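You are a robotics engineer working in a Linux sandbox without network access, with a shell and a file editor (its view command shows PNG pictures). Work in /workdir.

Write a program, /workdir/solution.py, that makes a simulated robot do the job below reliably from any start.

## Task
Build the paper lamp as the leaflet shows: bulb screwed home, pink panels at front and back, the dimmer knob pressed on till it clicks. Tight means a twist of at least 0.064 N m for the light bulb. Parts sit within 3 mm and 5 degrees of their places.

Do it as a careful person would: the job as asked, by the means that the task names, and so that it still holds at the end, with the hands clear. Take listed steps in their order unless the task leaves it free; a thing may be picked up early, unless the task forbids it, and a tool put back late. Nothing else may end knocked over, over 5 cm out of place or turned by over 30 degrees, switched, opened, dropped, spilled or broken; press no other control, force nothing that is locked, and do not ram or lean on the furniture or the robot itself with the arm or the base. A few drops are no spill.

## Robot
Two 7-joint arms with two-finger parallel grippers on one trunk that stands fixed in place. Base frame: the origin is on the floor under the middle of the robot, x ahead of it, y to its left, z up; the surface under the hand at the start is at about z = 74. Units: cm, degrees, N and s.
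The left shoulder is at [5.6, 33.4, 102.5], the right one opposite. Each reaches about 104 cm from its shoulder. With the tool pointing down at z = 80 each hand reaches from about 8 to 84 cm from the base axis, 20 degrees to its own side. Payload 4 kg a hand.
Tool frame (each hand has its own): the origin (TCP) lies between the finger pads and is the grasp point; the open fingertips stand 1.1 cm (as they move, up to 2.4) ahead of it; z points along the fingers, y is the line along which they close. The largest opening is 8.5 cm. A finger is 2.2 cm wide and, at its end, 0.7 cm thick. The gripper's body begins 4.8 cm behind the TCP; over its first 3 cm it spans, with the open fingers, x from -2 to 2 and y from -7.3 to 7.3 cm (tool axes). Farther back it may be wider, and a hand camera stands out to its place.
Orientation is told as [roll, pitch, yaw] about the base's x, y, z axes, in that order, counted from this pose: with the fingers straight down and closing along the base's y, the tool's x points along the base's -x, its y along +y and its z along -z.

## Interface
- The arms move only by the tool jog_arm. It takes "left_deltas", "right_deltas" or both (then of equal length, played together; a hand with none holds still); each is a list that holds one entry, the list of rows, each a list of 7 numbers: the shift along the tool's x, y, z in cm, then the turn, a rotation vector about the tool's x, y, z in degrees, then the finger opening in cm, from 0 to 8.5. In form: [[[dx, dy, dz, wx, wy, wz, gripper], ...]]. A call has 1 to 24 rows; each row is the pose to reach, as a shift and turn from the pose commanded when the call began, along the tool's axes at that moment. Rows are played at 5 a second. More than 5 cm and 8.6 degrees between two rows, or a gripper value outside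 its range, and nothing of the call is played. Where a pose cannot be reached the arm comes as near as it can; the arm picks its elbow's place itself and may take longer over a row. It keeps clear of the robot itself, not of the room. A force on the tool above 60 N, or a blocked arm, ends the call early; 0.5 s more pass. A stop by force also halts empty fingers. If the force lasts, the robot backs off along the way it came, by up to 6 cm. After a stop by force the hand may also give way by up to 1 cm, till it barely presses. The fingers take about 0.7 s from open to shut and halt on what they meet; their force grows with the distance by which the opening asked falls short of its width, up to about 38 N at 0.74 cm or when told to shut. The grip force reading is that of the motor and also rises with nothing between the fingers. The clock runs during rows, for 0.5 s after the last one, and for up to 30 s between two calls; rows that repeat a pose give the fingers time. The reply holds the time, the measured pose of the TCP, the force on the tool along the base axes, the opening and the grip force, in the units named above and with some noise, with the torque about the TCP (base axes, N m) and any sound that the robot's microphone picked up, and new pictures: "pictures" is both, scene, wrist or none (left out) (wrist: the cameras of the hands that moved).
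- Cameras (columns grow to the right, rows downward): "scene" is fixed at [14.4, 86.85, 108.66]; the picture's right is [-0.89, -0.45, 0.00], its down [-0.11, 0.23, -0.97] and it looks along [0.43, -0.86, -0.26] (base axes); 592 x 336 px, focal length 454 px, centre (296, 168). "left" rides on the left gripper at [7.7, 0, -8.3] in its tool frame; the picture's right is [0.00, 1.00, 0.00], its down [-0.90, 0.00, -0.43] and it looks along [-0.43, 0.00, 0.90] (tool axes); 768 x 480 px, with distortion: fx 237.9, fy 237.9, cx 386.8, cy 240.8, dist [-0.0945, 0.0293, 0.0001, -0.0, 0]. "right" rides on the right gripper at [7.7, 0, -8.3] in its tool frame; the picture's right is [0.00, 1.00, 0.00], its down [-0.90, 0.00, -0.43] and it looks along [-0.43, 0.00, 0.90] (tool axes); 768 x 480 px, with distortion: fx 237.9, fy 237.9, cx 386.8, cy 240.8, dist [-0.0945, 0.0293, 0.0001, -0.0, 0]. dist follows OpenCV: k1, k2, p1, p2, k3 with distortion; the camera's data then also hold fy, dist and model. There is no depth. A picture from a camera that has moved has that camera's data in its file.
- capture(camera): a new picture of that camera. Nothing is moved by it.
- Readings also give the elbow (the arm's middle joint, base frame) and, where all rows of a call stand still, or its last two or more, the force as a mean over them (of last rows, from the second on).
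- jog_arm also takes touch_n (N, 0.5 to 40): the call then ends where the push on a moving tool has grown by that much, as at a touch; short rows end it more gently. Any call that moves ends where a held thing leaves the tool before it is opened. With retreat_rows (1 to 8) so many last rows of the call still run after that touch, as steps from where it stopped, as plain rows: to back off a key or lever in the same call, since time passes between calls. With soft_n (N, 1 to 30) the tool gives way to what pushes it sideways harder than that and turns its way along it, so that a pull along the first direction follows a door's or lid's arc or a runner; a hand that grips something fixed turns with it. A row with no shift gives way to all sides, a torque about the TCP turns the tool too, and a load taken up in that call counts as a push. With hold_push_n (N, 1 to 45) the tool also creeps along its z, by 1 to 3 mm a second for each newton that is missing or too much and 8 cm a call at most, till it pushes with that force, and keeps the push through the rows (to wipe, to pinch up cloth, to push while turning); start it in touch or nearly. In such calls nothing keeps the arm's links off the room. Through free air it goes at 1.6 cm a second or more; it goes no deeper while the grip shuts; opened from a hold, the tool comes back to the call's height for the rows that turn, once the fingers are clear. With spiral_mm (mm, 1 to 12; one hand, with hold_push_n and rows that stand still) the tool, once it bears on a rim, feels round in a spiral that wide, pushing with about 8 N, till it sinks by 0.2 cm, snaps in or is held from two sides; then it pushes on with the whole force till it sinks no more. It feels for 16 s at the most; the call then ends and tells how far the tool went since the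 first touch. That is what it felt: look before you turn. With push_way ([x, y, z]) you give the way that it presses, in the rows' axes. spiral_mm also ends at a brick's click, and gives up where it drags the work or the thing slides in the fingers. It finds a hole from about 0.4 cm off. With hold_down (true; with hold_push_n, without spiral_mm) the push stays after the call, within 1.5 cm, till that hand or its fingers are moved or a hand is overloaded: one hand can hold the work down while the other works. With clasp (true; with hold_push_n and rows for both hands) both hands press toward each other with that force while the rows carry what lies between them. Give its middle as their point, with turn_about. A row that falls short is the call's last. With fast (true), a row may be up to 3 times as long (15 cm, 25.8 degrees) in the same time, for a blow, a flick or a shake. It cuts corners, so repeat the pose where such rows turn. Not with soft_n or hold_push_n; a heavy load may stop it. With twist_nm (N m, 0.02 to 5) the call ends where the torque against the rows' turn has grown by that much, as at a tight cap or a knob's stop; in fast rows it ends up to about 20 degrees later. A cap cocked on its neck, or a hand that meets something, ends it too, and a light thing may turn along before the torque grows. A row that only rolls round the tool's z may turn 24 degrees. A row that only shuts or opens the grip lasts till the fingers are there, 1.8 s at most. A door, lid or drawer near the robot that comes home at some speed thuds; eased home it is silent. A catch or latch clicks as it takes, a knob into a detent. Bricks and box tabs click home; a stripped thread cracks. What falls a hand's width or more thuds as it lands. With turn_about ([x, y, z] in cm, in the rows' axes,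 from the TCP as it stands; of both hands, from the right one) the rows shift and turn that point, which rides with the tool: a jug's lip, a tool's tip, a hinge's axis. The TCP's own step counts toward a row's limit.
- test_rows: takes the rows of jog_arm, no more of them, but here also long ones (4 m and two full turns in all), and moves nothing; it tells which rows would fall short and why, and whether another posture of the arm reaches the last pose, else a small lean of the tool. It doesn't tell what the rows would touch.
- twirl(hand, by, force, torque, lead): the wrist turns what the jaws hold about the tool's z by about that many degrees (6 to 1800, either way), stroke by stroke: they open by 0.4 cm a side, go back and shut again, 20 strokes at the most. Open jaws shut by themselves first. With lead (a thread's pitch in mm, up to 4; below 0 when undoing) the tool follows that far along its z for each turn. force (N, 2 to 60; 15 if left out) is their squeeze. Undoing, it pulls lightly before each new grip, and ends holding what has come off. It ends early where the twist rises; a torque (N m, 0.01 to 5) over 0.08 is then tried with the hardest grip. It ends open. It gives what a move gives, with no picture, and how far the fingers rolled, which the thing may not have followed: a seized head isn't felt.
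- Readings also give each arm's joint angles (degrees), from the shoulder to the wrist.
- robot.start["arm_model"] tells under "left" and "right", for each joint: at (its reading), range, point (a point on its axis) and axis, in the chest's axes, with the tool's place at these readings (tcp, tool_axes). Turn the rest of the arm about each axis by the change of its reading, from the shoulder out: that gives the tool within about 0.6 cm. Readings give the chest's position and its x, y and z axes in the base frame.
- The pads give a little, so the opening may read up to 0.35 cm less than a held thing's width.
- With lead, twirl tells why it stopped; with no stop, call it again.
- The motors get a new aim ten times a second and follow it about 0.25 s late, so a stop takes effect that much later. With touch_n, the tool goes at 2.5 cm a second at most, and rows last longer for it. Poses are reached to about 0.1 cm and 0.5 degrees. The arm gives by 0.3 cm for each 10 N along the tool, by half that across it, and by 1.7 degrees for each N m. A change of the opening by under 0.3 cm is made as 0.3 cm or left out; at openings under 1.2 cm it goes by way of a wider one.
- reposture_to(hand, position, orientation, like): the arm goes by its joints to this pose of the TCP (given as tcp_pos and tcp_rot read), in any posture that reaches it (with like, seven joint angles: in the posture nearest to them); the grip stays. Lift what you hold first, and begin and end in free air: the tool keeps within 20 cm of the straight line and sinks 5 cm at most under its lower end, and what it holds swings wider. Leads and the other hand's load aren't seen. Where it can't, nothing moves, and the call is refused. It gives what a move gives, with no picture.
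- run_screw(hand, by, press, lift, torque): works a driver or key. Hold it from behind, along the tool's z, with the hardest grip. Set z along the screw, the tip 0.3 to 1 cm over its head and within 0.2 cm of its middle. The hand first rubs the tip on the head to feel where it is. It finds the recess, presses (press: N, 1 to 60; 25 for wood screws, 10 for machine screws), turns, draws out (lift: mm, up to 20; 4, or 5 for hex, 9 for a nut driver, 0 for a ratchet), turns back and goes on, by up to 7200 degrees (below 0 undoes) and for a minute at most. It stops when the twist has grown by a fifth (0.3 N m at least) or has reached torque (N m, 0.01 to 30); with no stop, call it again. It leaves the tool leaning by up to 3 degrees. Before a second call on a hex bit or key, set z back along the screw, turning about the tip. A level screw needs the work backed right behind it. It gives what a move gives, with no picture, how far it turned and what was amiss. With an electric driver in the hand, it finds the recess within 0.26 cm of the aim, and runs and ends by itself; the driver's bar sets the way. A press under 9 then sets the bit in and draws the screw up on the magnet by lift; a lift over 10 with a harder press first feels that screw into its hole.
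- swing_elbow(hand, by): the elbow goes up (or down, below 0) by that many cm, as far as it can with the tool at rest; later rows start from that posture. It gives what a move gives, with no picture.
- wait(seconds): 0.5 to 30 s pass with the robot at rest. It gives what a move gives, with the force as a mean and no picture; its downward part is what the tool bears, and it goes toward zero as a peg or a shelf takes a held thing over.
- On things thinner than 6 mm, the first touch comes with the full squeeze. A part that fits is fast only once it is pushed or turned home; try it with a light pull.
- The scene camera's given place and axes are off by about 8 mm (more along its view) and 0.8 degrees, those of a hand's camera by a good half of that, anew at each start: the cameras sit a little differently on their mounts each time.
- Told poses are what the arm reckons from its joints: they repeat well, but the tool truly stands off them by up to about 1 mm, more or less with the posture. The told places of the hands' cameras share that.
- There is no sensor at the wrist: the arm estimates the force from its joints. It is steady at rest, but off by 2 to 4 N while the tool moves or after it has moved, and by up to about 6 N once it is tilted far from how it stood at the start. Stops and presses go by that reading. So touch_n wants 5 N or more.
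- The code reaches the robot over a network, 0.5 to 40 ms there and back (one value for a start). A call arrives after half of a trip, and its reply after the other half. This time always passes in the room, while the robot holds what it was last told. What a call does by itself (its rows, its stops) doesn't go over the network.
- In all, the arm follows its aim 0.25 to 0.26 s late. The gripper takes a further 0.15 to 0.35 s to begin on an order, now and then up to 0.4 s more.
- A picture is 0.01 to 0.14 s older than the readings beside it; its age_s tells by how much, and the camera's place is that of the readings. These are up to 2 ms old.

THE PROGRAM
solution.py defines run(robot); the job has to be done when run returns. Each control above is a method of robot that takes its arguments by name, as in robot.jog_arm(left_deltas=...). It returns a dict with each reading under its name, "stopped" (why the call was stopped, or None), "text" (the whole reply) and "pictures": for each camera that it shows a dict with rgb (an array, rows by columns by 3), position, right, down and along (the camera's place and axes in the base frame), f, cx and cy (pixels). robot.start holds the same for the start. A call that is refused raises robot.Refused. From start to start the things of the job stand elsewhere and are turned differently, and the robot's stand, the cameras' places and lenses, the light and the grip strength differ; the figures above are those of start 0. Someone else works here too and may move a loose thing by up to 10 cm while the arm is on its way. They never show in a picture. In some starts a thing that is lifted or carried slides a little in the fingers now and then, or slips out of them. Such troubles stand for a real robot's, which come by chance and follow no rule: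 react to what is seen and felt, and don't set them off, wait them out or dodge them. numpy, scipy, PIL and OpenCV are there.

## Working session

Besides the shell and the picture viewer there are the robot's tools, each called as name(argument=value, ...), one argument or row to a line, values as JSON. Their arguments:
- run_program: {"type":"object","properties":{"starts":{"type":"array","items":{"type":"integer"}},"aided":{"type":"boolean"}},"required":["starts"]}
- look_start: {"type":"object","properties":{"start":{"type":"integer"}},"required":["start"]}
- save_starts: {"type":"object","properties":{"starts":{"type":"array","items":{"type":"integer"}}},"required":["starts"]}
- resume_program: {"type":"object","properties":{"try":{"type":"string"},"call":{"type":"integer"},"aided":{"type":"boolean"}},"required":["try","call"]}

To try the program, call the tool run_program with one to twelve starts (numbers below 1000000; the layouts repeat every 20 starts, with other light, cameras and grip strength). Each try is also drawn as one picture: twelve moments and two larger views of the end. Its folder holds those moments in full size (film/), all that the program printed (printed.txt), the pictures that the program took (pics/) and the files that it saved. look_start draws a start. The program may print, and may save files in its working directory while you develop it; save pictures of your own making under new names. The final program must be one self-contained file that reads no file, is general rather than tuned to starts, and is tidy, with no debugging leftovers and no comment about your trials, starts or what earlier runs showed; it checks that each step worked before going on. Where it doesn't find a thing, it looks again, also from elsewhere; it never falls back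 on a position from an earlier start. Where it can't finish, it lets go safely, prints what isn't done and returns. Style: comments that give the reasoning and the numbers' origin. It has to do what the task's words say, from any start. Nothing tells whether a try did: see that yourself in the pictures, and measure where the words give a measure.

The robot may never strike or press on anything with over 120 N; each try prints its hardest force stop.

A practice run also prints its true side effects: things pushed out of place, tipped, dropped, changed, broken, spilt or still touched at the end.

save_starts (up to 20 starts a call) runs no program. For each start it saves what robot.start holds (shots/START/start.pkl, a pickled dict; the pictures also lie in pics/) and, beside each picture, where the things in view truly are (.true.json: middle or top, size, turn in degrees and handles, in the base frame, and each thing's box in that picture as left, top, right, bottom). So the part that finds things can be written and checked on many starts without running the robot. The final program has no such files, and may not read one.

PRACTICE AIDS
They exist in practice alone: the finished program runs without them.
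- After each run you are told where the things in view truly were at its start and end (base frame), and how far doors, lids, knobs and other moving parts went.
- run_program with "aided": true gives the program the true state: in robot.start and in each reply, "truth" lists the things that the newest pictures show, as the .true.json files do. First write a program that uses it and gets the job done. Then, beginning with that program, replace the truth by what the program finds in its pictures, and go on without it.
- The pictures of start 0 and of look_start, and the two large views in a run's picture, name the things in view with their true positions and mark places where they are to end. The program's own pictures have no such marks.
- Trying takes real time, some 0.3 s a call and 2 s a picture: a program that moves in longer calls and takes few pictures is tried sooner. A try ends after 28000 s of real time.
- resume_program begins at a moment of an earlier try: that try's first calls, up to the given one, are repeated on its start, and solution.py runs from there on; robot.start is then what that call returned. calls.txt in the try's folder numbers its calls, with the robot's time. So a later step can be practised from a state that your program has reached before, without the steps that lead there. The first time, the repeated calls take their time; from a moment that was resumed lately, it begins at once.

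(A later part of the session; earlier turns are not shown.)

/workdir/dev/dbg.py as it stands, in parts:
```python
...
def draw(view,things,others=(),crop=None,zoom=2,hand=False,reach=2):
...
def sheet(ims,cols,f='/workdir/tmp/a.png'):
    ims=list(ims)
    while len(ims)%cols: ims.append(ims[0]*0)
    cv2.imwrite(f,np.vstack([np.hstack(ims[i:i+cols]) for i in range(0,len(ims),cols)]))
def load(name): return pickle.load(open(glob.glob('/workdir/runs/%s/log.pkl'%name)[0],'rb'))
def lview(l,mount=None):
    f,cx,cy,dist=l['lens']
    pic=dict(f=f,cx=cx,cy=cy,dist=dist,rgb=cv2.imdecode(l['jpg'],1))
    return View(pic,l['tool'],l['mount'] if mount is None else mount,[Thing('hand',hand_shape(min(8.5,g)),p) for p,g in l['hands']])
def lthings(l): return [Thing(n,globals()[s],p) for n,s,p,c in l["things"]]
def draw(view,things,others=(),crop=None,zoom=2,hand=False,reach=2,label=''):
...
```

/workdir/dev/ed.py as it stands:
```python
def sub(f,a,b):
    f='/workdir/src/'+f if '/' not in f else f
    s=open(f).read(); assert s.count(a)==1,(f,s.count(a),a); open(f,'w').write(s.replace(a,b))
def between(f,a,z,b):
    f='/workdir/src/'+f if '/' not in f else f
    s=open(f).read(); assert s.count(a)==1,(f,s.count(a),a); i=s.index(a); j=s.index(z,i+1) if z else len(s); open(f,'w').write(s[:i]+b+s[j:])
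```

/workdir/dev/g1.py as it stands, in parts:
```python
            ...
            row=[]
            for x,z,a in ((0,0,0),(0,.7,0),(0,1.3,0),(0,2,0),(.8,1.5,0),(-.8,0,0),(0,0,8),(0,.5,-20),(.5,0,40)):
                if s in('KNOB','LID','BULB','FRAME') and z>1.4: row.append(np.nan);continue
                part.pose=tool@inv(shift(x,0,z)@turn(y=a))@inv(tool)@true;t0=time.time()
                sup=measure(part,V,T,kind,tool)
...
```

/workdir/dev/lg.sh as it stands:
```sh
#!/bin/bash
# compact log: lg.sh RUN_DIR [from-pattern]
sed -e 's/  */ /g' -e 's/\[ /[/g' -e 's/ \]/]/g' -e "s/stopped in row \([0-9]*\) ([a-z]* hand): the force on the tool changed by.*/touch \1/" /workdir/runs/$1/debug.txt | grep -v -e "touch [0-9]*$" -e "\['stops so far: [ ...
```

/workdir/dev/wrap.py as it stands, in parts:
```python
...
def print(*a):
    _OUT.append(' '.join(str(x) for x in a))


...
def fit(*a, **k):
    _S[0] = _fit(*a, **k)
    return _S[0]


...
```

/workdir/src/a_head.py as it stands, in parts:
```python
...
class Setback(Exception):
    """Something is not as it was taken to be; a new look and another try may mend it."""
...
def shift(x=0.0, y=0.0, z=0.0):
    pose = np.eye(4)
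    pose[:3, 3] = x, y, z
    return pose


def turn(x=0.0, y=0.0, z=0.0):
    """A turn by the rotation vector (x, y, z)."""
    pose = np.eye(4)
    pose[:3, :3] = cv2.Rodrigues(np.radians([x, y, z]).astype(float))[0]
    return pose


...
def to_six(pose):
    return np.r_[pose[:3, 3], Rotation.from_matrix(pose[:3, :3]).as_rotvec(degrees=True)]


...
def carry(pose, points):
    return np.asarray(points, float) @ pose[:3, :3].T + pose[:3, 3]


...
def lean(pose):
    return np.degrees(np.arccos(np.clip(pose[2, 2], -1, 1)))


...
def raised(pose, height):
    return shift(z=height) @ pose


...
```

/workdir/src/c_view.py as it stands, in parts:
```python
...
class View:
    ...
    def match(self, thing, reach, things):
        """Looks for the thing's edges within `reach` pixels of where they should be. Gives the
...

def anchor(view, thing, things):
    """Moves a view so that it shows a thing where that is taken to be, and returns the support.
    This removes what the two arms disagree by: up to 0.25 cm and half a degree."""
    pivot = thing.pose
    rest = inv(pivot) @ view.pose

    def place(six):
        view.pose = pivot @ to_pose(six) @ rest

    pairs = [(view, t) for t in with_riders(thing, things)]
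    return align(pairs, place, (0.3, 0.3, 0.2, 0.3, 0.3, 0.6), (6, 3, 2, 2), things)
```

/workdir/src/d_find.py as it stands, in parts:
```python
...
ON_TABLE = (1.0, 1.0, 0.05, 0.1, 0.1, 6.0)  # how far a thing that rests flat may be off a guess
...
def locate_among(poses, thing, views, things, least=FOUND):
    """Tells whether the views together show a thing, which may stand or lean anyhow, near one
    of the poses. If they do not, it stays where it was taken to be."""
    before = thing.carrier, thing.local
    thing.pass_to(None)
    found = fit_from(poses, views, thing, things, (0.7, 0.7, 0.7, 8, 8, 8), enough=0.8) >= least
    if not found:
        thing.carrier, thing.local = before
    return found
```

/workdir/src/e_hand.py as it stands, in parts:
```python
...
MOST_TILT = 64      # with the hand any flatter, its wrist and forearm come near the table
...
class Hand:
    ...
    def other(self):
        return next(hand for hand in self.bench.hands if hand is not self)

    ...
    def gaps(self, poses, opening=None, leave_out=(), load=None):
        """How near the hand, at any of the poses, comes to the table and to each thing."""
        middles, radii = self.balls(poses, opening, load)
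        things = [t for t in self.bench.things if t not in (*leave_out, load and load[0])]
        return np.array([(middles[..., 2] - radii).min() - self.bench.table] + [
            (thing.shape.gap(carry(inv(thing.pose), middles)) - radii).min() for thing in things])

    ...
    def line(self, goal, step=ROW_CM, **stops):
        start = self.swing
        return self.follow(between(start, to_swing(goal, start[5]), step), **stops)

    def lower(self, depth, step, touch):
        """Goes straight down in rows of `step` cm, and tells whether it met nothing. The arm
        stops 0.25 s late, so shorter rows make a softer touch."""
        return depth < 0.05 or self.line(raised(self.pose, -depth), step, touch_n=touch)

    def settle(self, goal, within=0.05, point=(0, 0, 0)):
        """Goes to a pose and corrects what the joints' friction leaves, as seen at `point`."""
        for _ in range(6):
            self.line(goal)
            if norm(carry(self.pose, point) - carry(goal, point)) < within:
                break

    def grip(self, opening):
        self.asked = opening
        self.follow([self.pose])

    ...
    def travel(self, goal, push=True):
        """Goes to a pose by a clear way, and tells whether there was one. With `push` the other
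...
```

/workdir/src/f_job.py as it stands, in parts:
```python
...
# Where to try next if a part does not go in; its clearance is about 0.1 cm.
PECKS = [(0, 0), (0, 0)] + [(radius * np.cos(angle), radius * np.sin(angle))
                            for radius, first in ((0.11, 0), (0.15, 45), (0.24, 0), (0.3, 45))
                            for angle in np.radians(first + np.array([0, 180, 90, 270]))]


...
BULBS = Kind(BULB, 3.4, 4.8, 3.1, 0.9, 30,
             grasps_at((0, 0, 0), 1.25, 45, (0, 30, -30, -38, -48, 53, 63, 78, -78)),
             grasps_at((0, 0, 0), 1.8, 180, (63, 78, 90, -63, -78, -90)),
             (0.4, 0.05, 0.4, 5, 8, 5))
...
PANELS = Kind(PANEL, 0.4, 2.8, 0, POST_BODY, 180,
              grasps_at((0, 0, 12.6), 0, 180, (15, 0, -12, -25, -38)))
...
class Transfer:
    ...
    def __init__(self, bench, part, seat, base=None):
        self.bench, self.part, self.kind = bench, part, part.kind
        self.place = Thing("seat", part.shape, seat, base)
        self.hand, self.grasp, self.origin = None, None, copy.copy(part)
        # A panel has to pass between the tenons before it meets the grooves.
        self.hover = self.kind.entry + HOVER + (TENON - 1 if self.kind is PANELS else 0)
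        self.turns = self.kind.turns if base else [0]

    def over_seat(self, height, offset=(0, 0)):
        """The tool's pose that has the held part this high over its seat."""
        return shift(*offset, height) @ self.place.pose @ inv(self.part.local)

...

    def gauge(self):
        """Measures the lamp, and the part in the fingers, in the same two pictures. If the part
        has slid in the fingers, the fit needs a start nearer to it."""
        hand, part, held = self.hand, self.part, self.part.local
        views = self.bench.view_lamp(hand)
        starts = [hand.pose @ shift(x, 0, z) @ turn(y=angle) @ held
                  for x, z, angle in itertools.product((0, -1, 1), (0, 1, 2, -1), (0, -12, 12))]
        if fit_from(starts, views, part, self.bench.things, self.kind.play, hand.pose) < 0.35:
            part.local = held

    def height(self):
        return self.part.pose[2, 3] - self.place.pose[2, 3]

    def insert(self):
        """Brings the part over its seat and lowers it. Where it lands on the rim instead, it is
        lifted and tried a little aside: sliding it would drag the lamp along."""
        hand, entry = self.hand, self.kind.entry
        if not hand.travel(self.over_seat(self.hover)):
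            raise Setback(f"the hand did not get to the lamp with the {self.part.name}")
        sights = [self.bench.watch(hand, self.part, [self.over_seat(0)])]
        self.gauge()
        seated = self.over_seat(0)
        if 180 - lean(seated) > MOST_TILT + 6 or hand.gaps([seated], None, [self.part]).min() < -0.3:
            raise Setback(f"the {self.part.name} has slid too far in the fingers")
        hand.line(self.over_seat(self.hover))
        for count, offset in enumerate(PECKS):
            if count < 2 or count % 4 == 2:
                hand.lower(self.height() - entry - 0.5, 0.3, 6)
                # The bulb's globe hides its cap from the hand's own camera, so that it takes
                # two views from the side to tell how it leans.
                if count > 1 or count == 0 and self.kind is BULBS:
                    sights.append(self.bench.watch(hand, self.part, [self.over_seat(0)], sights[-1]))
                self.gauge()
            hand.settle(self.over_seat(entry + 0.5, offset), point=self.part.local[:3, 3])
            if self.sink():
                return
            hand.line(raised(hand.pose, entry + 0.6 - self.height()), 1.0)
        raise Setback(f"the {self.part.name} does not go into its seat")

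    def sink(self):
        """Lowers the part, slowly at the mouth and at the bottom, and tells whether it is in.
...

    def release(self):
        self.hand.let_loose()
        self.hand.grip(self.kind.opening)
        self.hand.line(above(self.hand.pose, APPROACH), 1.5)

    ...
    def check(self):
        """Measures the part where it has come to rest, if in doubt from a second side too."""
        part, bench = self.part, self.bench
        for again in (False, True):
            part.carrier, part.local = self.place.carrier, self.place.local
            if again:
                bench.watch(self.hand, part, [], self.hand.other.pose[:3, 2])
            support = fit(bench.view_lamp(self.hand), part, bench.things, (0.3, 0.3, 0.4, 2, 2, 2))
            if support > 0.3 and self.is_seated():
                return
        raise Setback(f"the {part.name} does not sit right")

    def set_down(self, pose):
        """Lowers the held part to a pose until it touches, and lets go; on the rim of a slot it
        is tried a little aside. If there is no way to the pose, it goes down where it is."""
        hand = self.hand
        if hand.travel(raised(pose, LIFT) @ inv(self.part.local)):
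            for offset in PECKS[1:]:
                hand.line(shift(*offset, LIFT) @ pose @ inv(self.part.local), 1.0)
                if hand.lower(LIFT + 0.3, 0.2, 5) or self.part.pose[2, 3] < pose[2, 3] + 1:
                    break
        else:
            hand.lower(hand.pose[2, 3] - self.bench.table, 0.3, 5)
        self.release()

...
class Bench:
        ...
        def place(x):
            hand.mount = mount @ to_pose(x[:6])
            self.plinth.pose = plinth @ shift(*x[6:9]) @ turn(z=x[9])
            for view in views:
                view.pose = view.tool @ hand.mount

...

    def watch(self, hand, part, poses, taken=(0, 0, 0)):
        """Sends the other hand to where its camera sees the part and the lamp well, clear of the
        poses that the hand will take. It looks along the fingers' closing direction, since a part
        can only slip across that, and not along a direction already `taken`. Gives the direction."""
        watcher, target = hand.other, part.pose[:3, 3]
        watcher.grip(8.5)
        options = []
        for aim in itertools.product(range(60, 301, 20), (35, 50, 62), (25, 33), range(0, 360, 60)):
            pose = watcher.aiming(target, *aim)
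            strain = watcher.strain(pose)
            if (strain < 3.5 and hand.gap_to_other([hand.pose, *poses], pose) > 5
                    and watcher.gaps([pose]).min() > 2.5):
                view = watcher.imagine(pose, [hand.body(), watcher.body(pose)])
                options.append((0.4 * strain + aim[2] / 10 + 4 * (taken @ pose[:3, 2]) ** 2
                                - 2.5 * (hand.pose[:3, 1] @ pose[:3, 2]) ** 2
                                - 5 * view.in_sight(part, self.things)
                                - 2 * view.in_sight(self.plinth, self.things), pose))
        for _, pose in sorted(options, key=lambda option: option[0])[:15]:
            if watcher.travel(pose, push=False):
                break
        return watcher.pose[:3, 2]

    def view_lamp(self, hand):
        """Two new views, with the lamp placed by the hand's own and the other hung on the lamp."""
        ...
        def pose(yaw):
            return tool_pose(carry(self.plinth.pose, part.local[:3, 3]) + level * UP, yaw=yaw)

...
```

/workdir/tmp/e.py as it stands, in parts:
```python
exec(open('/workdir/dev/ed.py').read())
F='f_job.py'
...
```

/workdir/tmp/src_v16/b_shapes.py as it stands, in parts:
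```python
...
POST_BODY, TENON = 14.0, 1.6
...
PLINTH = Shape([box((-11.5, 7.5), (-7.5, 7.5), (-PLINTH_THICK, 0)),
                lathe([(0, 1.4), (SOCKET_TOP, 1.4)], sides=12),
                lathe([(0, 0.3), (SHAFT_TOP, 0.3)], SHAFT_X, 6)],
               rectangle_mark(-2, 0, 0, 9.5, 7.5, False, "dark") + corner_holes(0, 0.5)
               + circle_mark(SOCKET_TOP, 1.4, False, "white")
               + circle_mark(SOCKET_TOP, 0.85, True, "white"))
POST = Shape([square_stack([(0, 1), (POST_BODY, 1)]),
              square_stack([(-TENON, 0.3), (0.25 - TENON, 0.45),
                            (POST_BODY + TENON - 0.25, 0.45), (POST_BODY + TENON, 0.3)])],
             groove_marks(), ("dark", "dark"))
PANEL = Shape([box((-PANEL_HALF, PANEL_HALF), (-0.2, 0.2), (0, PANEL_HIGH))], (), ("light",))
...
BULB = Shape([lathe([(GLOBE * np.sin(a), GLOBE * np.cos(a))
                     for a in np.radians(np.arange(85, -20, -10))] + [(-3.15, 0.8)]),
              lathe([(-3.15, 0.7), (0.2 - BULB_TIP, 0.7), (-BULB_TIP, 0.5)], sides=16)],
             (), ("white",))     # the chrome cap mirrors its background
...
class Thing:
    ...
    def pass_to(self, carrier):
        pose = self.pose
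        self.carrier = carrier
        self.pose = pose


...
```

```bash
cd /workdir && python3 - <<'EOF'
exec(open('/workdir/dev/ed.py').read())
G='/workdir/dev/g1.py'
sub(G,"for x,z,a in ((0,0,0),(0,.7,0),(0,1.3,0),(0,2,0),(.8,1.5,0),(-.8,0,0),(0,0,8),(0,.5,-20),(.5,0,40)):","for x,z,a in ((0,0,0),(0,.45,0),(0,.9,0),(0,1.3,0),(0,2.2,0),(0,-.8,0),(-.6,.5,0),(0,0,8),(0,.5,-20),(.5,0,40)):")
sub(G,"part.pose=tool@inv(shift(x,0,z)@turn(y=a))@inv(tool)@true","part.pose=raised(tool@inv(shift(x,0,0)@turn(y=a))@inv(tool)@true,z)")
sub(G,"if s in('KNOB','LID','BULB','FRAME') and z>1.4","if s in('KNOB','LID','BULB','FRAME') and (z>1.4 or z<0)")
EOF
cat > tmp/v1.py <<'EOF'
def fit_from(starts, views, thing, things, spread, pivot=None, enough=1.0, margin=0.02):
    best = (0.0, thing.local)
    for thing.pose in starts:
        support = fit(views, thing, things, spread, pivot)
        if support > best[0] + margin: best = support, thing.local
        if best[0] > enough: break
    support, thing.local = best
    return support
def measure(part,V,T,kind,tool):
    held=inv(tool)@part.pose
    def slid(): return fit_from([raised(part.pose,-d) for d in (0,.6,1.2,1.8,2.4,-.6)],V,part,T,kind.play,tool)
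    s=slid()
    if s<0.55:
        s=fit_from([part.pose]+[tool@shift(x)@turn(y=a)@held for a in (0,8,-8,16,-16,24,-24,32,-32,40,-40,48,-48) for x in (0,-1,1)],V,part,T,kind.play,tool,0.7,0.1)
        s=slid()
    return s
EOF
export OMP_NUM_THREADS=1 OPENBLAS_NUM_THREADS=1; (timeout 570 python3 dev/g1.py 018_start101,016_start56 tmp/v1.py > tmp/p0.txt 2>&1 &) ; timeout 570 python3 dev/g1.py 018_start27,015_start26 tmp/v1.py > tmp/p1.txt 2>&1; sleep 5; cat tmp/p0.txt tmp/p1.txt
```

```text
start101 16 BULB 0.91 [0.   0.01 0.02 0.02  nan  nan 0.01 0.01 0.02 2.18] 0.3s
start101 28 KNOB 0.69 [0.   0.   0.   0.    nan  nan 0.01 0.03 0.04 0.02] 0.4s
start101 38 POST 0.77 [0.   0.   0.   0.   0.   0.   0.   2.39 0.   0.17] 0.8s
start101 46 POST 0.83 [0.   0.   0.   0.   0.   0.   0.   0.01 0.   0.  ] 0.6s
start101 54 POST 0.83 [0.01 0.01 0.   0.01 0.01 0.01 0.01 0.   0.01 0.01] 0.6s
start101 62 POST 0.85 [0.   0.02 0.01 0.   0.   0.   0.01 0.7  0.03 0.  ] 0.7s
start101 70 PANEL 0.92 [0. 0. 0. 0. 0. 0. 0. 0. 0. 0.] 0.5s
start101 80 PANEL 0.92 [0. 0. 0. 0. 0. 0. 0. 0. 0. 0.] 0.5s
start101 88 PANEL 0.92 [0.   0.   0.13 0.   0.01 0.01 0.   0.   0.   0.  ] 0.6s
start101 96 PANEL 0.96 [0.   0.   0.   0.   0.   0.12 0.   0.   0.   0.  ] 0.4s
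start101 104 FRAME 0.60 [ 0.  0.  0.  0. nan nan  0.  0.  0.  0.] 0.9s
start101 112 LID 0.79 [ 0.  0.  0.  0. nan nan  0.  0.  0.  0.] 0.4s
start56 16 BULB 0.83 [0.   0.   0.01 0.01  nan  nan 0.   0.01 0.07 0.  ] 0.4s
start56 28 KNOB 0.72 [0.   0.   0.   0.    nan  nan 0.   0.01 0.01 0.  ] 0.3s
start56 38 POST 0.83 [0.   0.   0.   0.   0.   0.   0.   0.01 0.01 0.01] 0.7s
start56 46 POST 0.80 [0.01 0.43 0.29 0.01 0.01 0.01 0.   0.02 0.01 0.01] 0.6s
start56 54 POST 0.59 [0.01 0.05 0.12 0.02 0.01 0.12 0.12 0.11 0.02 0.01] 0.9s
start56 66 POST 0.75 [0.   0.   0.05 0.03 0.   0.   0.   0.1  0.   0.  ] 0.4s
start56 74 PANEL 0.95 [0. 0. 0. 0. 0. 0. 0. 0. 0. 0.] 0.5s
start56 82 PANEL 0.93 [0.01 0.   0.01 0.01 0.01 0.01 0.   0.01 0.01 0.  ] 0.5s
start56 90 PANEL 0.68 [0.01 0.03 0.   0.01 0.02 0.02 0.02 0.54 0.15 0.03] 0.5s
start56 98 PANEL 0.93 [0.   0.   0.01 0.   0.01 0.15 0.   0.   0.   0.03] 0.4s
start56 108 FRAME 0.57 [ 0.  0.  0.  0. nan nan  0.  0.  0.  0.] 0.9s
start56 116 LID 0.88 [ 0.  0.  0.  0. nan nan  0.  0.  0.  0.] 0.4s
BULB 2 wrong [0 0 0 0 0 0 0 0 0 1]
KNOB 2 wrong [0 0 0 0 0 0 0 0 0 0]
POST 8 wrong [0 1 1 0 0 0 0 2 0 0]
PANEL 8 wrong [0 0 0 0 0 0 0 1 0 0]
FRAME 2 wrong [0 0 0 0 0 0 0 0 0 0]
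LID 2 wrong [0 0 0 0 0 0 0 0 0 0]
start27 30 BULB 0.83 [0.01 0.01 0.   0.    nan  nan 0.   0.01 0.01 0.01] 0.4s
start27 42 KNOB 0.31 [0.01 0.01 0.03 0.04  nan  nan 0.01 0.01 0.02 0.03] 1.7s
start27 52 POST 0.84 [0.01 0.01 0.01 0.01 0.01 0.01 0.01 2.29 0.01 0.01] 0.6s
start27 60 POST 0.81 [0.01 0.04 0.01 0.01 0.01 0.   0.01 2.14 0.02 0.01] 0.6s
start27 68 POST 0.78 [0.01 0.14 0.01 0.   0.01 0.01 0.01 0.04 0.01 0.01] 0.6s
start27 76 POST 0.78 [0.01 0.01 0.02 0.57 0.02 0.01 0.   0.41 0.01 0.02] 0.6s
start27 84 PANEL 0.90 [0. 0. 0. 0. 0. 0. 0. 0. 0. 0.] 0.6s
start27 92 PANEL 0.93 [0. 0. 0. 0. 0. 0. 0. 0. 0. 0.] 0.5s
start27 100 PANEL 0.87 [0.   0.   0.   0.03 0.03 0.03 0.   0.02 0.   0.  ] 0.5s
start27 108 PANEL 0.93 [0.   0.01 0.01 0.01 0.   0.01 0.01 0.   0.   0.  ] 0.4s
start27 116 FRAME 0.57 [ 0.  0.  0.  0. nan nan  0.  0.  0.  0.] 1.0s
start27 124 LID 0.74 [ 0.  0.  0.  0. nan nan  0.  0.  0.  0.] 0.6s
start26 16 BULB 0.78 [0.   0.   0.01 0.01  nan  nan 0.   0.   0.01 2.  ] 0.5s
start26 28 KNOB 0.79 [0.   0.   0.01 0.01  nan  nan 0.01 0.06 0.09 0.08] 0.3s
start26 38 POST 0.62 [0.02 0.1  0.1  0.02 0.1  0.1  0.5  0.78 0.02 0.02] 0.9s
start26 50 POST 0.72 [0.02 0.   0.01 0.01 0.   0.01 0.01 0.18 0.01 0.02] 0.9s
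start26 58 POST 0.77 [0.   0.   0.   0.   0.   0.01 0.   0.34 0.   0.  ] 0.7s
start26 66 POST 0.71 [0.   0.01 0.11 0.   0.02 0.01 0.01 0.01 0.02 0.01] 0.7s
start26 74 PANEL 0.94 [0. 0. 0. 0. 0. 0. 0. 0. 0. 0.] 0.5s
start26 82 PANEL 0.95 [0. 0. 0. 0. 0. 0. 0. 0. 0. 0.] 0.5s
start26 90 PANEL 0.74 [0.   0.04 0.22 0.03 0.04 0.04 0.03 0.13 0.   0.01] 0.5s
start26 98 PANEL 0.96 [0. 0. 0. 0. 0. 0. 0. 0. 0. 0.] 0.4s
start26 106 FRAME 0.69 [0.08 0.08 0.08 0.08  nan  nan 0.01 0.08 0.08 0.08] 0.6s
start26 114 LID 0.87 [ 0.  0.  0.  0. nan nan  0.  0.  0.  0.] 0.4s
BULB 2 wrong [0 0 0 0 0 0 0 0 0 1]
KNOB 2 wrong [0 0 0 0 0 0 0 0 0 0]
POST 8 wrong [0 0 0 1 0 0 1 5 0 0]
PANEL 8 wrong [0 0 0 0 0 0 0 0 0 0]
FRAME 2 wrong [0 0 0 0 0 0 0 0 0 0]
LID 2 wrong [0 0 0 0 0 0 0 0 0 0]
```

```bash
cd /workdir && cat > tmp/v2.py <<'EOF'
def fit_from(starts, views, thing, things, spread, pivot=None, enough=1.0, margin=0.03):
    best = (0.0, thing.local)
    for thing.pose in starts:
        support = fit(views, thing, things, spread, pivot)
        if support > best[0] + margin: best = support, thing.local
        if best[0] > enough: break
    support, thing.local = best
    return support
def measure(part,V,T,kind,tool):
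    held=inv(tool)@part.pose
    fit_from([tool@turn(y=a)@held for a in (0,6,-6,12,-12,20,-20,30,-30,42,-42)],V,part,T,kind.play,tool,0.9)
    return fit_from([raised(part.pose,-d) for d in (0,.6,1.2,1.8,2.4,-.6)],V,part,T,kind.play,tool,0.9)
EOF
export OMP_NUM_THREADS=1 OPENBLAS_NUM_THREADS=1; (timeout 570 python3 dev/g1.py 018_start101,016_start56 tmp/v2.py > tmp/p0.txt 2>&1 &) ; timeout 570 python3 dev/g1.py 018_start27,015_start26 tmp/v2.py > tmp/p1.txt 2>&1; sleep 15; cat tmp/p0.txt tmp/p1.txt
```

```text
start101 16 BULB 0.91 [0.   0.02 0.02 0.02  nan  nan 0.   0.   0.02 0.02] 0.3s
start101 28 KNOB 0.69 [0.   0.   0.   0.02  nan  nan 0.   0.01 0.   0.  ] 0.6s
start101 38 POST 0.77 [0.   0.   0.   0.03 0.31 0.01 0.   0.   0.   0.  ] 0.8s
start101 46 POST 0.83 [0.   0.   0.01 0.01 0.01 0.   0.   0.   0.01 0.  ] 0.7s
start101 54 POST 0.83 [0.01 0.01 0.01 0.01 0.   0.01 0.01 0.01 0.01 0.01] 0.8s
start101 62 POST 0.85 [0.   0.   0.01 0.01 0.03 0.   0.01 0.03 0.02 0.01] 0.7s
start101 70 PANEL 0.92 [0. 0. 0. 0. 0. 0. 0. 0. 0. 0.] 0.2s
start101 80 PANEL 0.92 [0. 0. 0. 0. 0. 0. 0. 0. 0. 0.] 0.6s
start101 88 PANEL 0.92 [0.   0.   0.   0.   0.14 0.   0.   0.   0.   0.  ] 0.2s
start101 96 PANEL 0.96 [0. 0. 0. 0. 0. 0. 0. 0. 0. 0.] 0.2s
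start101 104 FRAME 0.60 [0.   0.   0.22 1.31  nan  nan 0.   0.   0.   0.  ] 0.8s
start101 112 LID 0.79 [ 0.  0.  0.  0. nan nan  0.  0.  0.  0.] 0.7s
start56 16 BULB 0.83 [0.   0.   0.   0.    nan  nan 0.02 0.   0.   0.01] 0.6s
start56 28 KNOB 0.72 [0.   0.   0.   0.01  nan  nan 0.   0.   0.   0.  ] 0.5s
start56 38 POST 0.83 [0.01 0.01 0.01 0.01 0.01 0.01 0.01 0.01 0.01 0.01] 0.7s
start56 46 POST 0.80 [0.01 0.01 0.29 0.43 0.31 0.   0.01 0.01 0.29 0.01] 0.7s
start56 54 POST 0.59 [0.02 0.05 0.12 0.08 0.02 0.11 0.06 0.1  0.05 0.04] 0.7s
start56 66 POST 0.75 [0.01 0.01 0.09 0.03 0.01 0.01 0.01 0.   0.01 0.05] 0.7s
start56 74 PANEL 0.95 [0.   0.   0.   0.   0.01 0.   0.   0.   0.   0.  ] 0.2s
start56 82 PANEL 0.93 [0.01 0.   0.   0.   0.01 0.01 0.   0.01 0.   0.01] 0.3s
start56 90 PANEL 0.68 [0.03 0.03 0.03 0.03 0.01 0.03 0.   0.   0.   0.02] 0.6s
start56 98 PANEL 0.93 [0.   0.   0.   0.   0.01 0.   0.   0.   0.   0.  ] 0.2s
start56 108 FRAME 0.57 [0.   0.   0.   1.33  nan  nan 0.   0.   0.   0.  ] 0.9s
start56 116 LID 0.88 [ 0.  0.  0.  0. nan nan  0.  0.  0.  0.] 0.9s
BULB 2 wrong [0 0 0 0 0 0 0 0 0 0]
KNOB 2 wrong [0 0 0 0 0 0 0 0 0 0]
POST 8 wrong [0 0 1 1 2 0 0 0 1 0]
PANEL 8 wrong [0 0 0 0 0 0 0 0 0 0]
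FRAME 2 wrong [0 0 0 2 0 0 0 0 0 0]
LID 2 wrong [0 0 0 0 0 0 0 0 0 0]
start27 30 BULB 0.83 [0.01 0.01 0.01 0.01  nan  nan 0.01 0.01 0.01 0.01] 0.7s
start27 42 KNOB 0.31 [0.02 0.02 0.03 0.    nan  nan 0.03 0.03 0.02 0.01] 0.6s
start27 52 POST 0.84 [0.01 0.02 0.01 0.01 0.01 0.02 0.01 0.01 0.01 0.01] 0.9s
start27 60 POST 0.81 [0.02 0.02 0.02 0.02 0.02 0.01 0.02 0.01 0.02 0.02] 0.8s
start27 68 POST 0.78 [0.01 0.01 0.01 0.17 0.01 0.01 0.01 0.01 0.01 0.01] 0.8s
start27 76 POST 0.78 [0.01 0.01 0.02 0.01 0.02 0.   0.01 0.01 0.01 0.03] 0.8s
start27 84 PANEL 0.90 [0. 0. 0. 0. 0. 0. 0. 0. 0. 0.] 0.6s
start27 92 PANEL 0.93 [0. 0. 0. 0. 0. 0. 0. 0. 0. 0.] 0.2s
start27 100 PANEL 0.87 [0.   0.   0.   0.   0.02 0.03 0.   0.   0.   0.  ] 0.5s
start27 108 PANEL 0.93 [0.   0.   0.   0.   0.01 0.   0.   0.   0.   0.  ] 0.3s
start27 116 FRAME 0.57 [0.   0.   0.01 0.    nan  nan 0.   0.   0.   0.  ] 0.8s
start27 124 LID 0.74 [ 0.  0.  0.  0. nan nan  0.  0.  0.  0.] 0.7s
start26 16 BULB 0.78 [ 0.  0.  0.  0. nan nan  0.  0.  0.  0.] 0.6s
start26 28 KNOB 0.79 [0.   0.   0.   0.1   nan  nan 0.01 0.   0.02 0.01] 0.5s
start26 38 POST 0.62 [0.02 0.1  0.02 0.02 0.02 0.02 0.31 0.02 0.1  0.03] 0.8s
start26 50 POST 0.72 [0.01 0.01 0.01 0.01 0.04 0.01 0.01 0.02 0.02 0.01] 0.8s
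start26 58 POST 0.77 [0.   0.   0.   0.01 0.   0.   0.   0.01 0.   0.01] 0.7s
start26 66 POST 0.71 [0.   0.01 0.01 0.02 0.12 0.   0.   0.   0.01 0.  ] 0.7s
start26 74 PANEL 0.94 [0. 0. 0. 0. 0. 0. 0. 0. 0. 0.] 0.2s
start26 82 PANEL 0.95 [0. 0. 0. 0. 0. 0. 0. 0. 0. 0.] 0.2s
start26 90 PANEL 0.74 [0.   0.   0.01 0.13 0.07 0.   0.01 0.01 0.   0.  ] 0.7s
start26 98 PANEL 0.96 [0. 0. 0. 0. 0. 0. 0. 0. 0. 0.] 0.2s
start26 106 FRAME 0.69 [0.08 0.08 0.08 0.1   nan  nan 0.   0.08 0.08 0.08] 0.9s
start26 114 LID 0.87 [0.   0.   0.   0.01  nan  nan 0.   0.   0.   0.  ] 0.8s
BULB 2 wrong [0 0 0 0 0 0 0 0 0 0]
KNOB 2 wrong [0 0 0 0 0 0 0 0 0 0]
POST 8 wrong [0 0 0 0 0 0 1 0 0 0]
PANEL 8 wrong [0 0 0 0 0 0 0 0 0 0]
FRAME 2 wrong [0 0 0 0 0 0 0 0 0 0]
LID 2 wrong [0 0 0 0 0 0 0 0 0 0]
```

```bash
cd /workdir && cat > tmp/e.py <<'EOF'
exec(open('/workdir/dev/ed.py').read())
F='f_job.py'
between('c_view.py','def fit_from(','def anchor(','''def fit_from(starts, views, thing, things, spread, pivot=None):
    """Fits a thing from one pose after another, leaves it at the best fit and returns that
    support. The likeliest start comes first; a later one must win by more than the noise."""
    best, local = 0.0, thing.local
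    for thing.pose in starts:
        support = fit(views, thing, things, spread, pivot)
        if support > best + 0.03:
            best, local = support, thing.local
        if best > 0.9:
            break
    thing.local = local
    return best


''')
sub('d_find.py','(0.7, 0.7, 0.7, 8, 8, 8), enough=0.8)','(0.7, 0.7, 0.7, 8, 8, 8))')
sub(F,'''PECKS = [(0, 0), (0, 0)] + [(radius * np.cos(angle), radius * np.sin(angle))
                            for radius, first in ((0.11, 0), (0.15, 45), (0.24, 0), (0.3, 45))
                            for angle in np.radians(first + np.array([0, 180, 90, 270]))]
''','''PECKS = [(radius * np.cos(angle), radius * np.sin(angle))
         for radius, first in ((0.11, 0), (0.15, 45), (0.24, 0), (0.3, 45))
         for angle in np.radians(first + np.array([0, 180, 90, 270]))]
''')
sub(F,'for offset in PECKS[1:]:','for offset in [(0, 0), *PECKS]:')
sub(F,'(TENON - 1 if self.kind is PANELS else 0)','(TENON - 0.5 if self.kind is PANELS else 0)')
between(F,'    def gauge(self):','    def release(self):','''    def gauge(self):
        """Measures the lamp, and the part in the fingers, in the same two pictures. The part may
        have turned between the pads or slid down, which a fit finds only from a start near it."""
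        hand, part, held = self.hand, self.part, self.part.local
        scene = self.bench.view_lamp(hand), part, self.bench.things, self.kind.play, hand.pose
        fit_from([hand.pose @ turn(y=angle) @ held
                  for angle in (0, 6, -6, 12, -12, 20, -20, 30, -30, 42, -42)], *scene)
        slid = [raised(part.pose, -length) for length in (0, 0.6, 1.2, 1.8, 2.4, -0.6)]
        if fit_from(slid, *scene) < 0.35:
            part.local = held

    def height(self):
        return self.part.pose[2, 3] - self.place.pose[2, 3]

    def come_over_seat(self):
        """Brings the part over its seat by a clear way, and the other hand to watch it."""
        hand, seated, name = self.hand, self.over_seat(0), self.part.name
        room = hand.gaps([seated], leave_out=[self.part]).min()
        if 180 - lean(seated) > MOST_TILT + 6 or room < -0.3:
            raise Setback(f"the {name} has slid too far in the fingers")
        if not hand.travel(self.over_seat(self.hover)):
            raise Setback(f"the hand did not get to the lamp with the {name}")
        self.bench.watch(hand, self.part, [seated])

    def insert(self):
        """Lowers the part to just over the mouth of its seat and then into it, measuring before
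        each move. Where it lands on a rim instead, it is lifted and tried again, after the second
        time a little aside: sliding it over the rim would drag the lamp along."""
        hand, entry = self.hand, self.kind.entry
        self.come_over_seat()
        for count, offset in enumerate([(0, 0)] * 3 + PECKS):
            # The bulb's globe hides its cap from the hand's own camera, so that it takes two
            # views from the side to tell how it leans.
            if count % 4 == 3 or count == 1 and self.kind is BULBS:
                self.bench.watch(hand, self.part, [self.over_seat(0)], elsewhere=True)
            before = self.over_seat(0)
            self.gauge()
            change = to_six(inv(before) @ self.over_seat(0))
            if norm(change[:3]) > 1 or norm(change[3:]) > 8:
                self.come_over_seat()
            height = max(self.height(), entry + 0.5)
            hand.settle(self.over_seat(height, offset), point=self.part.local[:3, 3])
            if height > entry + 1:
                if hand.lower(height - entry - 0.5, 0.3, 6):
                    continue
            elif self.sink():
                return
            hand.line(raised(hand.pose, max(0.6, entry + 0.6 - self.height())), 1.0)
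        raise Setback(f"the {self.part.name} does not go into its seat")

    def sink(self):
        """Lowers the part from just over the mouth, and tells whether it is in."""
        hand, entry = self.hand, self.kind.entry
        if self.kind is PANELS:
            # A corner that catches on a post turns the panel in the fingers, with little force.
            # So any touch is a miss, and the panel is looked at when 1 cm deep in its grooves.
            if not hand.lower(self.height() - entry + 1, 0.15, 6):
                return False
            self.gauge()
            if self.height() > entry - 0.6 or lean(self.part.pose) > 2.5:
                return False
            hand.lower(self.height() - 1, 0.5, 6)
        # A part that only just meets the rim is guided in by its chamfer, under a second push.
        for touch in (6, 8):
            hand.lower(self.height() + 0.3, 0.15, touch)
            if self.height() < 0.3:
                return True
        return False

''')
sub(F,'bench.watch(self.hand, part, [], self.hand.other.pose[:3, 2])','bench.watch(self.hand, part, [], elsewhere=True)')
between(F,'    def watch(self','        watcher.grip(8.5)','''    def watch(self, hand, part, poses, elsewhere=False):
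        """Sends the other hand to where its camera sees the part and the lamp well, clear of the
        poses that the hand will take. It looks along the fingers' closing direction, since a part
        can only slip across that; with `elsewhere`, from another side than it does now."""
        watcher, target = hand.other, part.pose[:3, 3]
        taken = elsewhere * watcher.pose[:3, 2]
''')
sub(F,'''                break
        return watcher.pose[:3, 2]
''','''                break
''')
EOF
python3 tmp/e.py && dev/mk.sh dev/wrap.py && grep -n "watch(" src/f_job.py && W=170 dev/lg.sh 018_start104 | grep -v " look " | sed -n '/== bulb/,/== knob/p'; for s in 0 27 101 104; do grep -c -e "sunk False" runs/018_start$s/debug.txt; grep -e posture -e REFUSED -e short: -e "lay out" runs/018_start$s/debug.txt | cut -c1-170; done
```

```text
1840 solution.py
184:        self.bench.watch(hand, self.part, [seated])
196:                self.bench.watch(hand, self.part, [self.over_seat(0)], elsewhere=True)
253:                bench.watch(self.hand, part, [], elsewhere=True)
436:    def watch(self, hand, part, poses, elsewhere=False):
564:                self.watch(hand, part, [pose(yaw) @ turn(z=angle) for angle in range(0, 360, 45)])
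== bulb
 plan NONE 5
 lay out bulb
 plan left [57.7 11.21 76.86 0. -0. 227.5] [34.04 -21.03 76.88 -0. -0. 137.5] grasp [-1.2 0. 0.3 139.9 -0. 113.3]
 near 0.97 [-0.02 0.15 -0.11 1.51 -0.01 -0.32]
 near 0.97 [-0. 0.01 -0.02 -0.11 -0.01 0.02]
 set down [34.04 -21.03 75.63 28.84 74.16 -35.62]
 among False 0.00
 stock bulb 0.27 [32.99 -20.22 75.31] lean 78 views 4 [((32.9, -20.1, 75.4), 101.0, 78)]
 plan right [34.75 -21.77 76.45 31.75 36. -221.42] [52.21 -4.93 83.09 0.14 -29.95 -179.69] grasp [-0.6 0. 1.1 173.9 -0. 46.6]
 near 0.56 [-0.11 0. -0.13 -0.17 0. 0.04]
 near 0.57 [0.02 -0.01 0.05 3.59 0. -0.76]
 [95 138s jog_arm] ['stopped in row 5 (right hand): the held thing left the tool; the commanded pose is now the measured one']
 AT [46.01, 37.97, 104.06] 8.48 [34.6, -21.72, 80.03] 3.12
Setback: the bulb slipped out of the fingers.
 among False 0.00
 stock bulb 0.98 [32.09 -18.5 75.3] lean 78 views 4 [((32.0, -18.5, 75.4), 102.0, 78)]
 check 0.98 [-19.42 -13.2 -6.44 -8.91 77.58 11.06]
 plan right [34.38 -17.96 76.44 -11.14 46.68 13.42] [52.21 -4.88 83.1 0.12 -29.95 0.3] grasp [-0.6 0. 1.1 0. 150. 0.]
 near 0.92 [0. 0.04 -0.14 0.81 -0.01 -0.17]
 near 0.95 [0.02 -0. -0. -0.07 -0.01 0.02]
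 lamp 1.00 0.99 [52.98 -5.05 76.48 -0.17 0.08 0.38]
 gauge 0.68 [0.02 0.01 0.05 -0.25 -1.62 -3.21] off [-0.13 0.25 3.26 -1.38 -1.3 2.92]
 lamp 0.97 0.92 [52.97 -5.04 76.52 -0.17 0.11 0.38]
 gauge 0.74 [-0.04 0.01 -0.04 -0.6 1.65 -2.37] off [-0.02 -0.04 1.35 -0.4 1.25 2.46]
 peck [0.01 -0.01 1.36 -0.08 -0.18 0.1] [-1.4, -0.4, 0.2]
 sunk True 0.13 [-0.8, -0.1, 0.6]
 lamp 0.99 0.95 [52.95 -5.05 76.48 -0.12 0.1 0.47]
 check 0.92 [0.01 0.02 0.1 -0.01 -0.89 0.23]
 lamp 0.97 0.98 [52.91 -5. 76.45 0.06 -0.05 0.59]
 [171 269s twirl] ['fingers rolled: 720.0', 'strokes: 5']
 [172 313s twirl] ['fingers rolled: 323.0', 'strokes: 5', 'stopped: the twist at the wrist rose to the torque asked for']
 lamp 0.70 0.97 [52.84 -5.05 76.45 0.02 -0.07 0.53]
 bulb home 0.93 [0. 0. 4.84 0. 0. 0.]
== knob
0
  posture right [ 15.  21. -23.  77.   8.  84. 142.]
  posture left [-46.  40. -94.  87.  39.  95. 135.]
  lay out bulb
0
  posture right [ 37.  19.  -8.  90.   3.  72. 134.]
  posture left [  18.   22.   40.   76.  -14.   87. -160.]
  lay out bulb
1
  posture right [ 21.  27. -20.  80.  10.  74. 138.]
  posture left [  38.   29.   64.   90.  -26.   78. -151.]
0
  posture right [ 13.  21. -26.  78.   9.  83. 142.]
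  posture left [-54.  34. -91.  90.  34.  91. 143.]
  lay out bulb
```

```bash
cd /workdir && W=170 dev/lg.sh 018_start104 | sed -n '/set down/,/Setback/p' | cut -c1-130; cat > tmp/q.py <<'EOF'
exec(open('/workdir/dev/dbg.py').read())
L=load('018_start104');ims=[]
idx=[i for i,l in enumerate(L) if 120<l['t']<139][-2:]
for i in idx:
    l=L[i];v=lview(l);T=lthings(l)
    b=[t for t in T if t.shape is BULB];print(fit([v],b[0],T,ON_TABLE))
    ims.append(draw(v,b,T,crop=(600,500),zoom=3,label=i))
sheet(ims,2)
EOF
python3 tmp/q.py
```

```text
 set down [34.04 -21.03 75.63 28.84 74.16 -35.62]
 look 16 left call 68 t 107.2 [31.2 -13.7 104.2 -0.3 -5. 89.9] q [47 33 -31 68 21 83 13] [86. 7.] elbow 138
 look 17 left call 72 t 109.6 [33.4 -3.7 99. -24.8 -0.2 89.9] q [-1 22 -55 107 3 41 39] [42. 25.] elbow 142
 look 18 left call 76 t 113.6 [33.4 -12.5 104. -17.7 -17.2 -0.] q [22 26 -60 94 42 56 86] [58. 83.] elbow 141
 look 19 right call 80 t 118.8 [28.5 -44.9 99.3 40. -0.1 -135.] q [-86 25 -42 107 -12 82 92] [80. 81.] elbow 141
 among False 0.00
 stock bulb 0.27 [32.99 -20.22 75.31] lean 78 views 4 [((32.9, -20.1, 75.4), 101.0, 78)]
 plan right [34.75 -21.77 76.45 31.75 36. -221.42] [52.21 -4.93 83.09 0.14 -29.95 -179.69] grasp [-0.6 0. 1.1 173.9 -0. 46.6]
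 look 20 right call 87 t 129.0 [34.7 -21.8 83.4 31.8 36.1 -221.6] q [-16 48 -16 103 -18 69 -28] [66. -46.] elbow 131
 near 0.56 [-0.11 0. -0.13 -0.17 0. 0.04]
 look 21 right call 90 t 131.9 [34.6 -21.7 80. 31.5 36.3 -221.1] q [-15 52 -15 103 -18 66 -26] [62. -44.] elbow 128
 near 0.57 [0.02 -0.01 0.05 3.59 0. -0.76]
 [95 138s jog_arm] ['stopped in row 5 (right hand): the held thing left the tool; the commanded pose is now the measured one']
 AT [46.01, 37.97, 104.06] 8.48 [34.6, -21.72, 80.03] 3.12
Setback: the bulb slipped out of the fingers.
0.5833333333333334
0.5714285714285714
```

View /workdir/tmp/a.png

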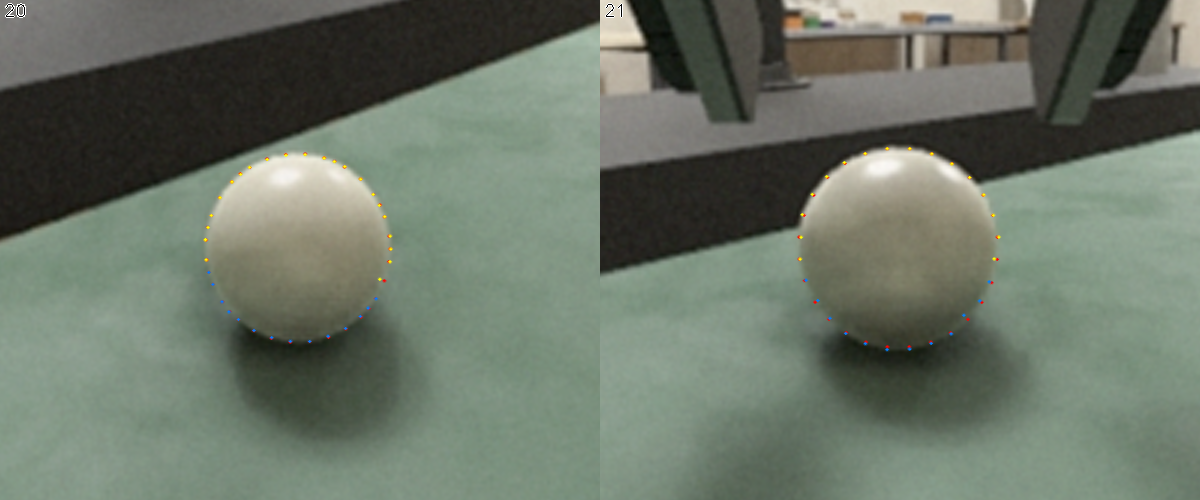

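```bash
cd /workdir && cat > dev/stats.py <<'EOF'
import glob,re,collections,sys
import numpy as np
np.set_printoptions(precision=2,suppress=True)
R=collections.defaultdict(list)
for f in sorted(g for p in sys.argv[1:] for g in glob.glob('/workdir/runs/%s/debug.txt'%p)):
    cur='-'
    for l in open(f):
        if l.startswith('=='): cur=l.split()[-1]
        m=re.match(r'  (near|gauge|check|lamp|bulb home) (?:True |False )?([\d.]+)( [\d.]+)?',l)
        if m:
            R[m[1],cur].append((float(m[2]),f.split('/')[-2]))
            if m[1]=='lamp': R['anchor',cur].append((float(m[3]),f.split('/')[-2]))
for k in sorted(R):
    v=sorted(R[k]);print(k,len(v),'median %.2f'%v[len(v)//2][0],' '.join('%.2f(%s)'%(a,b.replace('start','')) for a,b in v[:4]))
EOF
python3 dev/stats.py '015_*' '016_*' '017_*' '018_*'
```

```text
('anchor', 'bulb') 112 median 0.95 0.41(015_30) 0.48(016_49) 0.50(016_49) 0.51(015_35)
('anchor', 'frame') 51 median 0.60 0.52(016_48) 0.52(016_48) 0.53(015_27) 0.53(015_29)
('anchor', 'knob') 76 median 0.96 0.78(016_56) 0.80(016_56) 0.82(016_56) 0.82(016_56)
('anchor', 'lid') 51 median 0.75 0.51(016_49) 0.53(016_49) 0.57(016_48) 0.57(016_48)
('anchor', 'panel') 220 median 0.79 0.54(018_0) 0.54(018_104) 0.55(018_104) 0.58(018_104)
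('anchor', 'post') 239 median 0.74 0.36(018_27) 0.42(018_27) 0.44(016_42) 0.45(018_27)
('bulb home', 'bulb') 19 median 0.93 0.85(015_38) 0.87(015_25) 0.89(015_37) 0.90(015_30)
('check', 'bulb') 25 median 0.92 0.80(015_27) 0.82(015_30) 0.82(016_42) 0.84(015_30)
('check', 'frame') 17 median 0.74 0.63(018_0) 0.63(018_101) 0.65(016_49) 0.68(016_56)
('check', 'knob') 19 median 0.79 0.60(016_56) 0.67(018_27) 0.72(015_38) 0.73(015_25)
('check', 'lid') 17 median 0.99 0.93(016_49) 0.94(015_27) 0.96(016_48) 0.96(018_101)
('check', 'panel') 71 median 0.98 0.70(018_27) 0.71(016_49) 0.73(018_0) 0.74(018_27)
('check', 'post') 77 median 0.77 0.54(015_38) 0.55(015_27) 0.59(015_26) 0.59(016_49)
('gauge', 'bulb') 50 median 0.80 0.60(015_31) 0.64(015_30) 0.65(015_27) 0.65(015_27)
('gauge', 'frame') 34 median 0.70 0.50(016_49) 0.54(018_101) 0.56(016_49) 0.57(016_42)
('gauge', 'knob') 38 median 0.89 0.38(018_27) 0.38(018_27) 0.69(018_101) 0.70(016_56)
('gauge', 'lid') 34 median 0.88 0.73(016_42) 0.73(016_49) 0.73(018_104) 0.74(018_27)
('gauge', 'panel') 150 median 0.93 0.26(018_100) 0.31(018_100) 0.33(018_100) 0.41(018_100)
('gauge', 'post') 162 median 0.77 0.52(015_36) 0.53(016_56) 0.57(015_36) 0.58(015_38)
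('lamp', 'bulb') 112 median 0.87 0.47(016_42) 0.50(015_27) 0.50(016_42) 0.55(015_26)
('lamp', 'frame') 51 median 0.60 0.44(016_49) 0.46(015_26) 0.47(016_48) 0.51(015_38)
('lamp', 'knob') 76 median 0.94 0.78(018_101) 0.79(018_0) 0.79(018_104) 0.80(018_0)
('lamp', 'lid') 51 median 0.71 0.51(016_49) 0.53(015_38) 0.57(016_49) 0.58(015_38)
('lamp', 'panel') 220 median 0.66 0.42(015_25) 0.46(015_25) 0.47(015_25) 0.48(018_0)
('lamp', 'post') 239 median 0.82 0.44(018_27) 0.45(018_101) 0.49(016_48) 0.50(016_49)
('near', 'bulb') 82 median 0.92 0.54(018_27) 0.56(018_104) 0.57(018_104) 0.58(017_103)
('near', 'frame') 36 median 0.72 0.51(016_56) 0.54(016_56) 0.56(018_104) 0.57(016_49)
('near', 'knob') 54 median 0.95 0.79(016_56) 0.87(015_25) 0.87(015_29) 0.87(015_31)
('near', 'lid') 50 median 0.98 0.00(017_104) 0.01(017_101) 0.74(016_42) 0.80(017_110)
('near', 'panel') 190 median 0.93 0.55(017_104) 0.63(017_104) 0.63(017_108) 0.64(016_56)
('near', 'post') 186 median 0.86 0.66(016_49) 0.67(015_38) 0.67(018_104) 0.68(018_0)
```

```bash
cd /workdir && cat > tmp/q.py <<'EOF'
exec(open('/workdir/dev/dbg.py').read())
import collections
rng=np.random.default_rng(0);R=collections.defaultdict(list)
for run in ('018_start101','018_start27','016_start49'):
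    L=load(run)
    for i in range(14,len(L)-1):
        l,m=L[i],L[i+1];T=lthings(l)
        for t,(n,s,p,c) in zip(T,l['things']):
            car=[x for x in T if x.name==c]
            if car: t.pass_to(car[0]);t.stands_true=s in('POST','FRAME')
        if l['t']==m['t']: seen=[t for t in T if t.shape is PLINTH][0];spread=(0.5,0.5,0.1,0.2,0.2,1)
        elif L[i-1]['t']!=l['t']:
            seen=min(T,key=lambda t:norm(carry(t.pose,t.shape.middle)[:2]-l['tool'][:2,3]));spread=ON_TABLE
            if seen.shape in (POST,PANEL): seen=seen.carrier
            if seen is None or seen.shape is PLINTH: continue
        else: continue
        v=lview(l);true=seen.pose
        for k in range(2):
            a=rng.uniform(0,6.3);d=rng.uniform(2,10)
            start=seen.pose=shift(d*np.cos(a),d*np.sin(a))@true@np.eye(4)
            s=fit([v],seen,T,spread,shift(*start[:3,3]))
            if norm((seen.pose-true)[:3,3])>.5 and (seen.shape is PLINTH or norm((seen.pose-start)[:3,3])<1.5): R[seen.name].append(s)
for k,v in R.items(): print(k,len(v),np.percentile(v,[50,80,90,97,100]))
EOF
python3 tmp/q.py
```

```text
bulb 20 [0.   0.02 0.06 0.12 0.12]
plinth 236 [0.05 0.13 0.2  0.28 0.37]
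knob 16 [0. 0. 0. 0. 0.]
post holder 50 [0.08 0.18 0.31 0.42 0.72]
panel rack 60 [0.17 0.44 0.54 0.65 0.79]
top frame 16 [0.04 0.11 0.15 0.17 0.18]
lid 17 [0.05 0.12 0.27 0.4  0.42]
```

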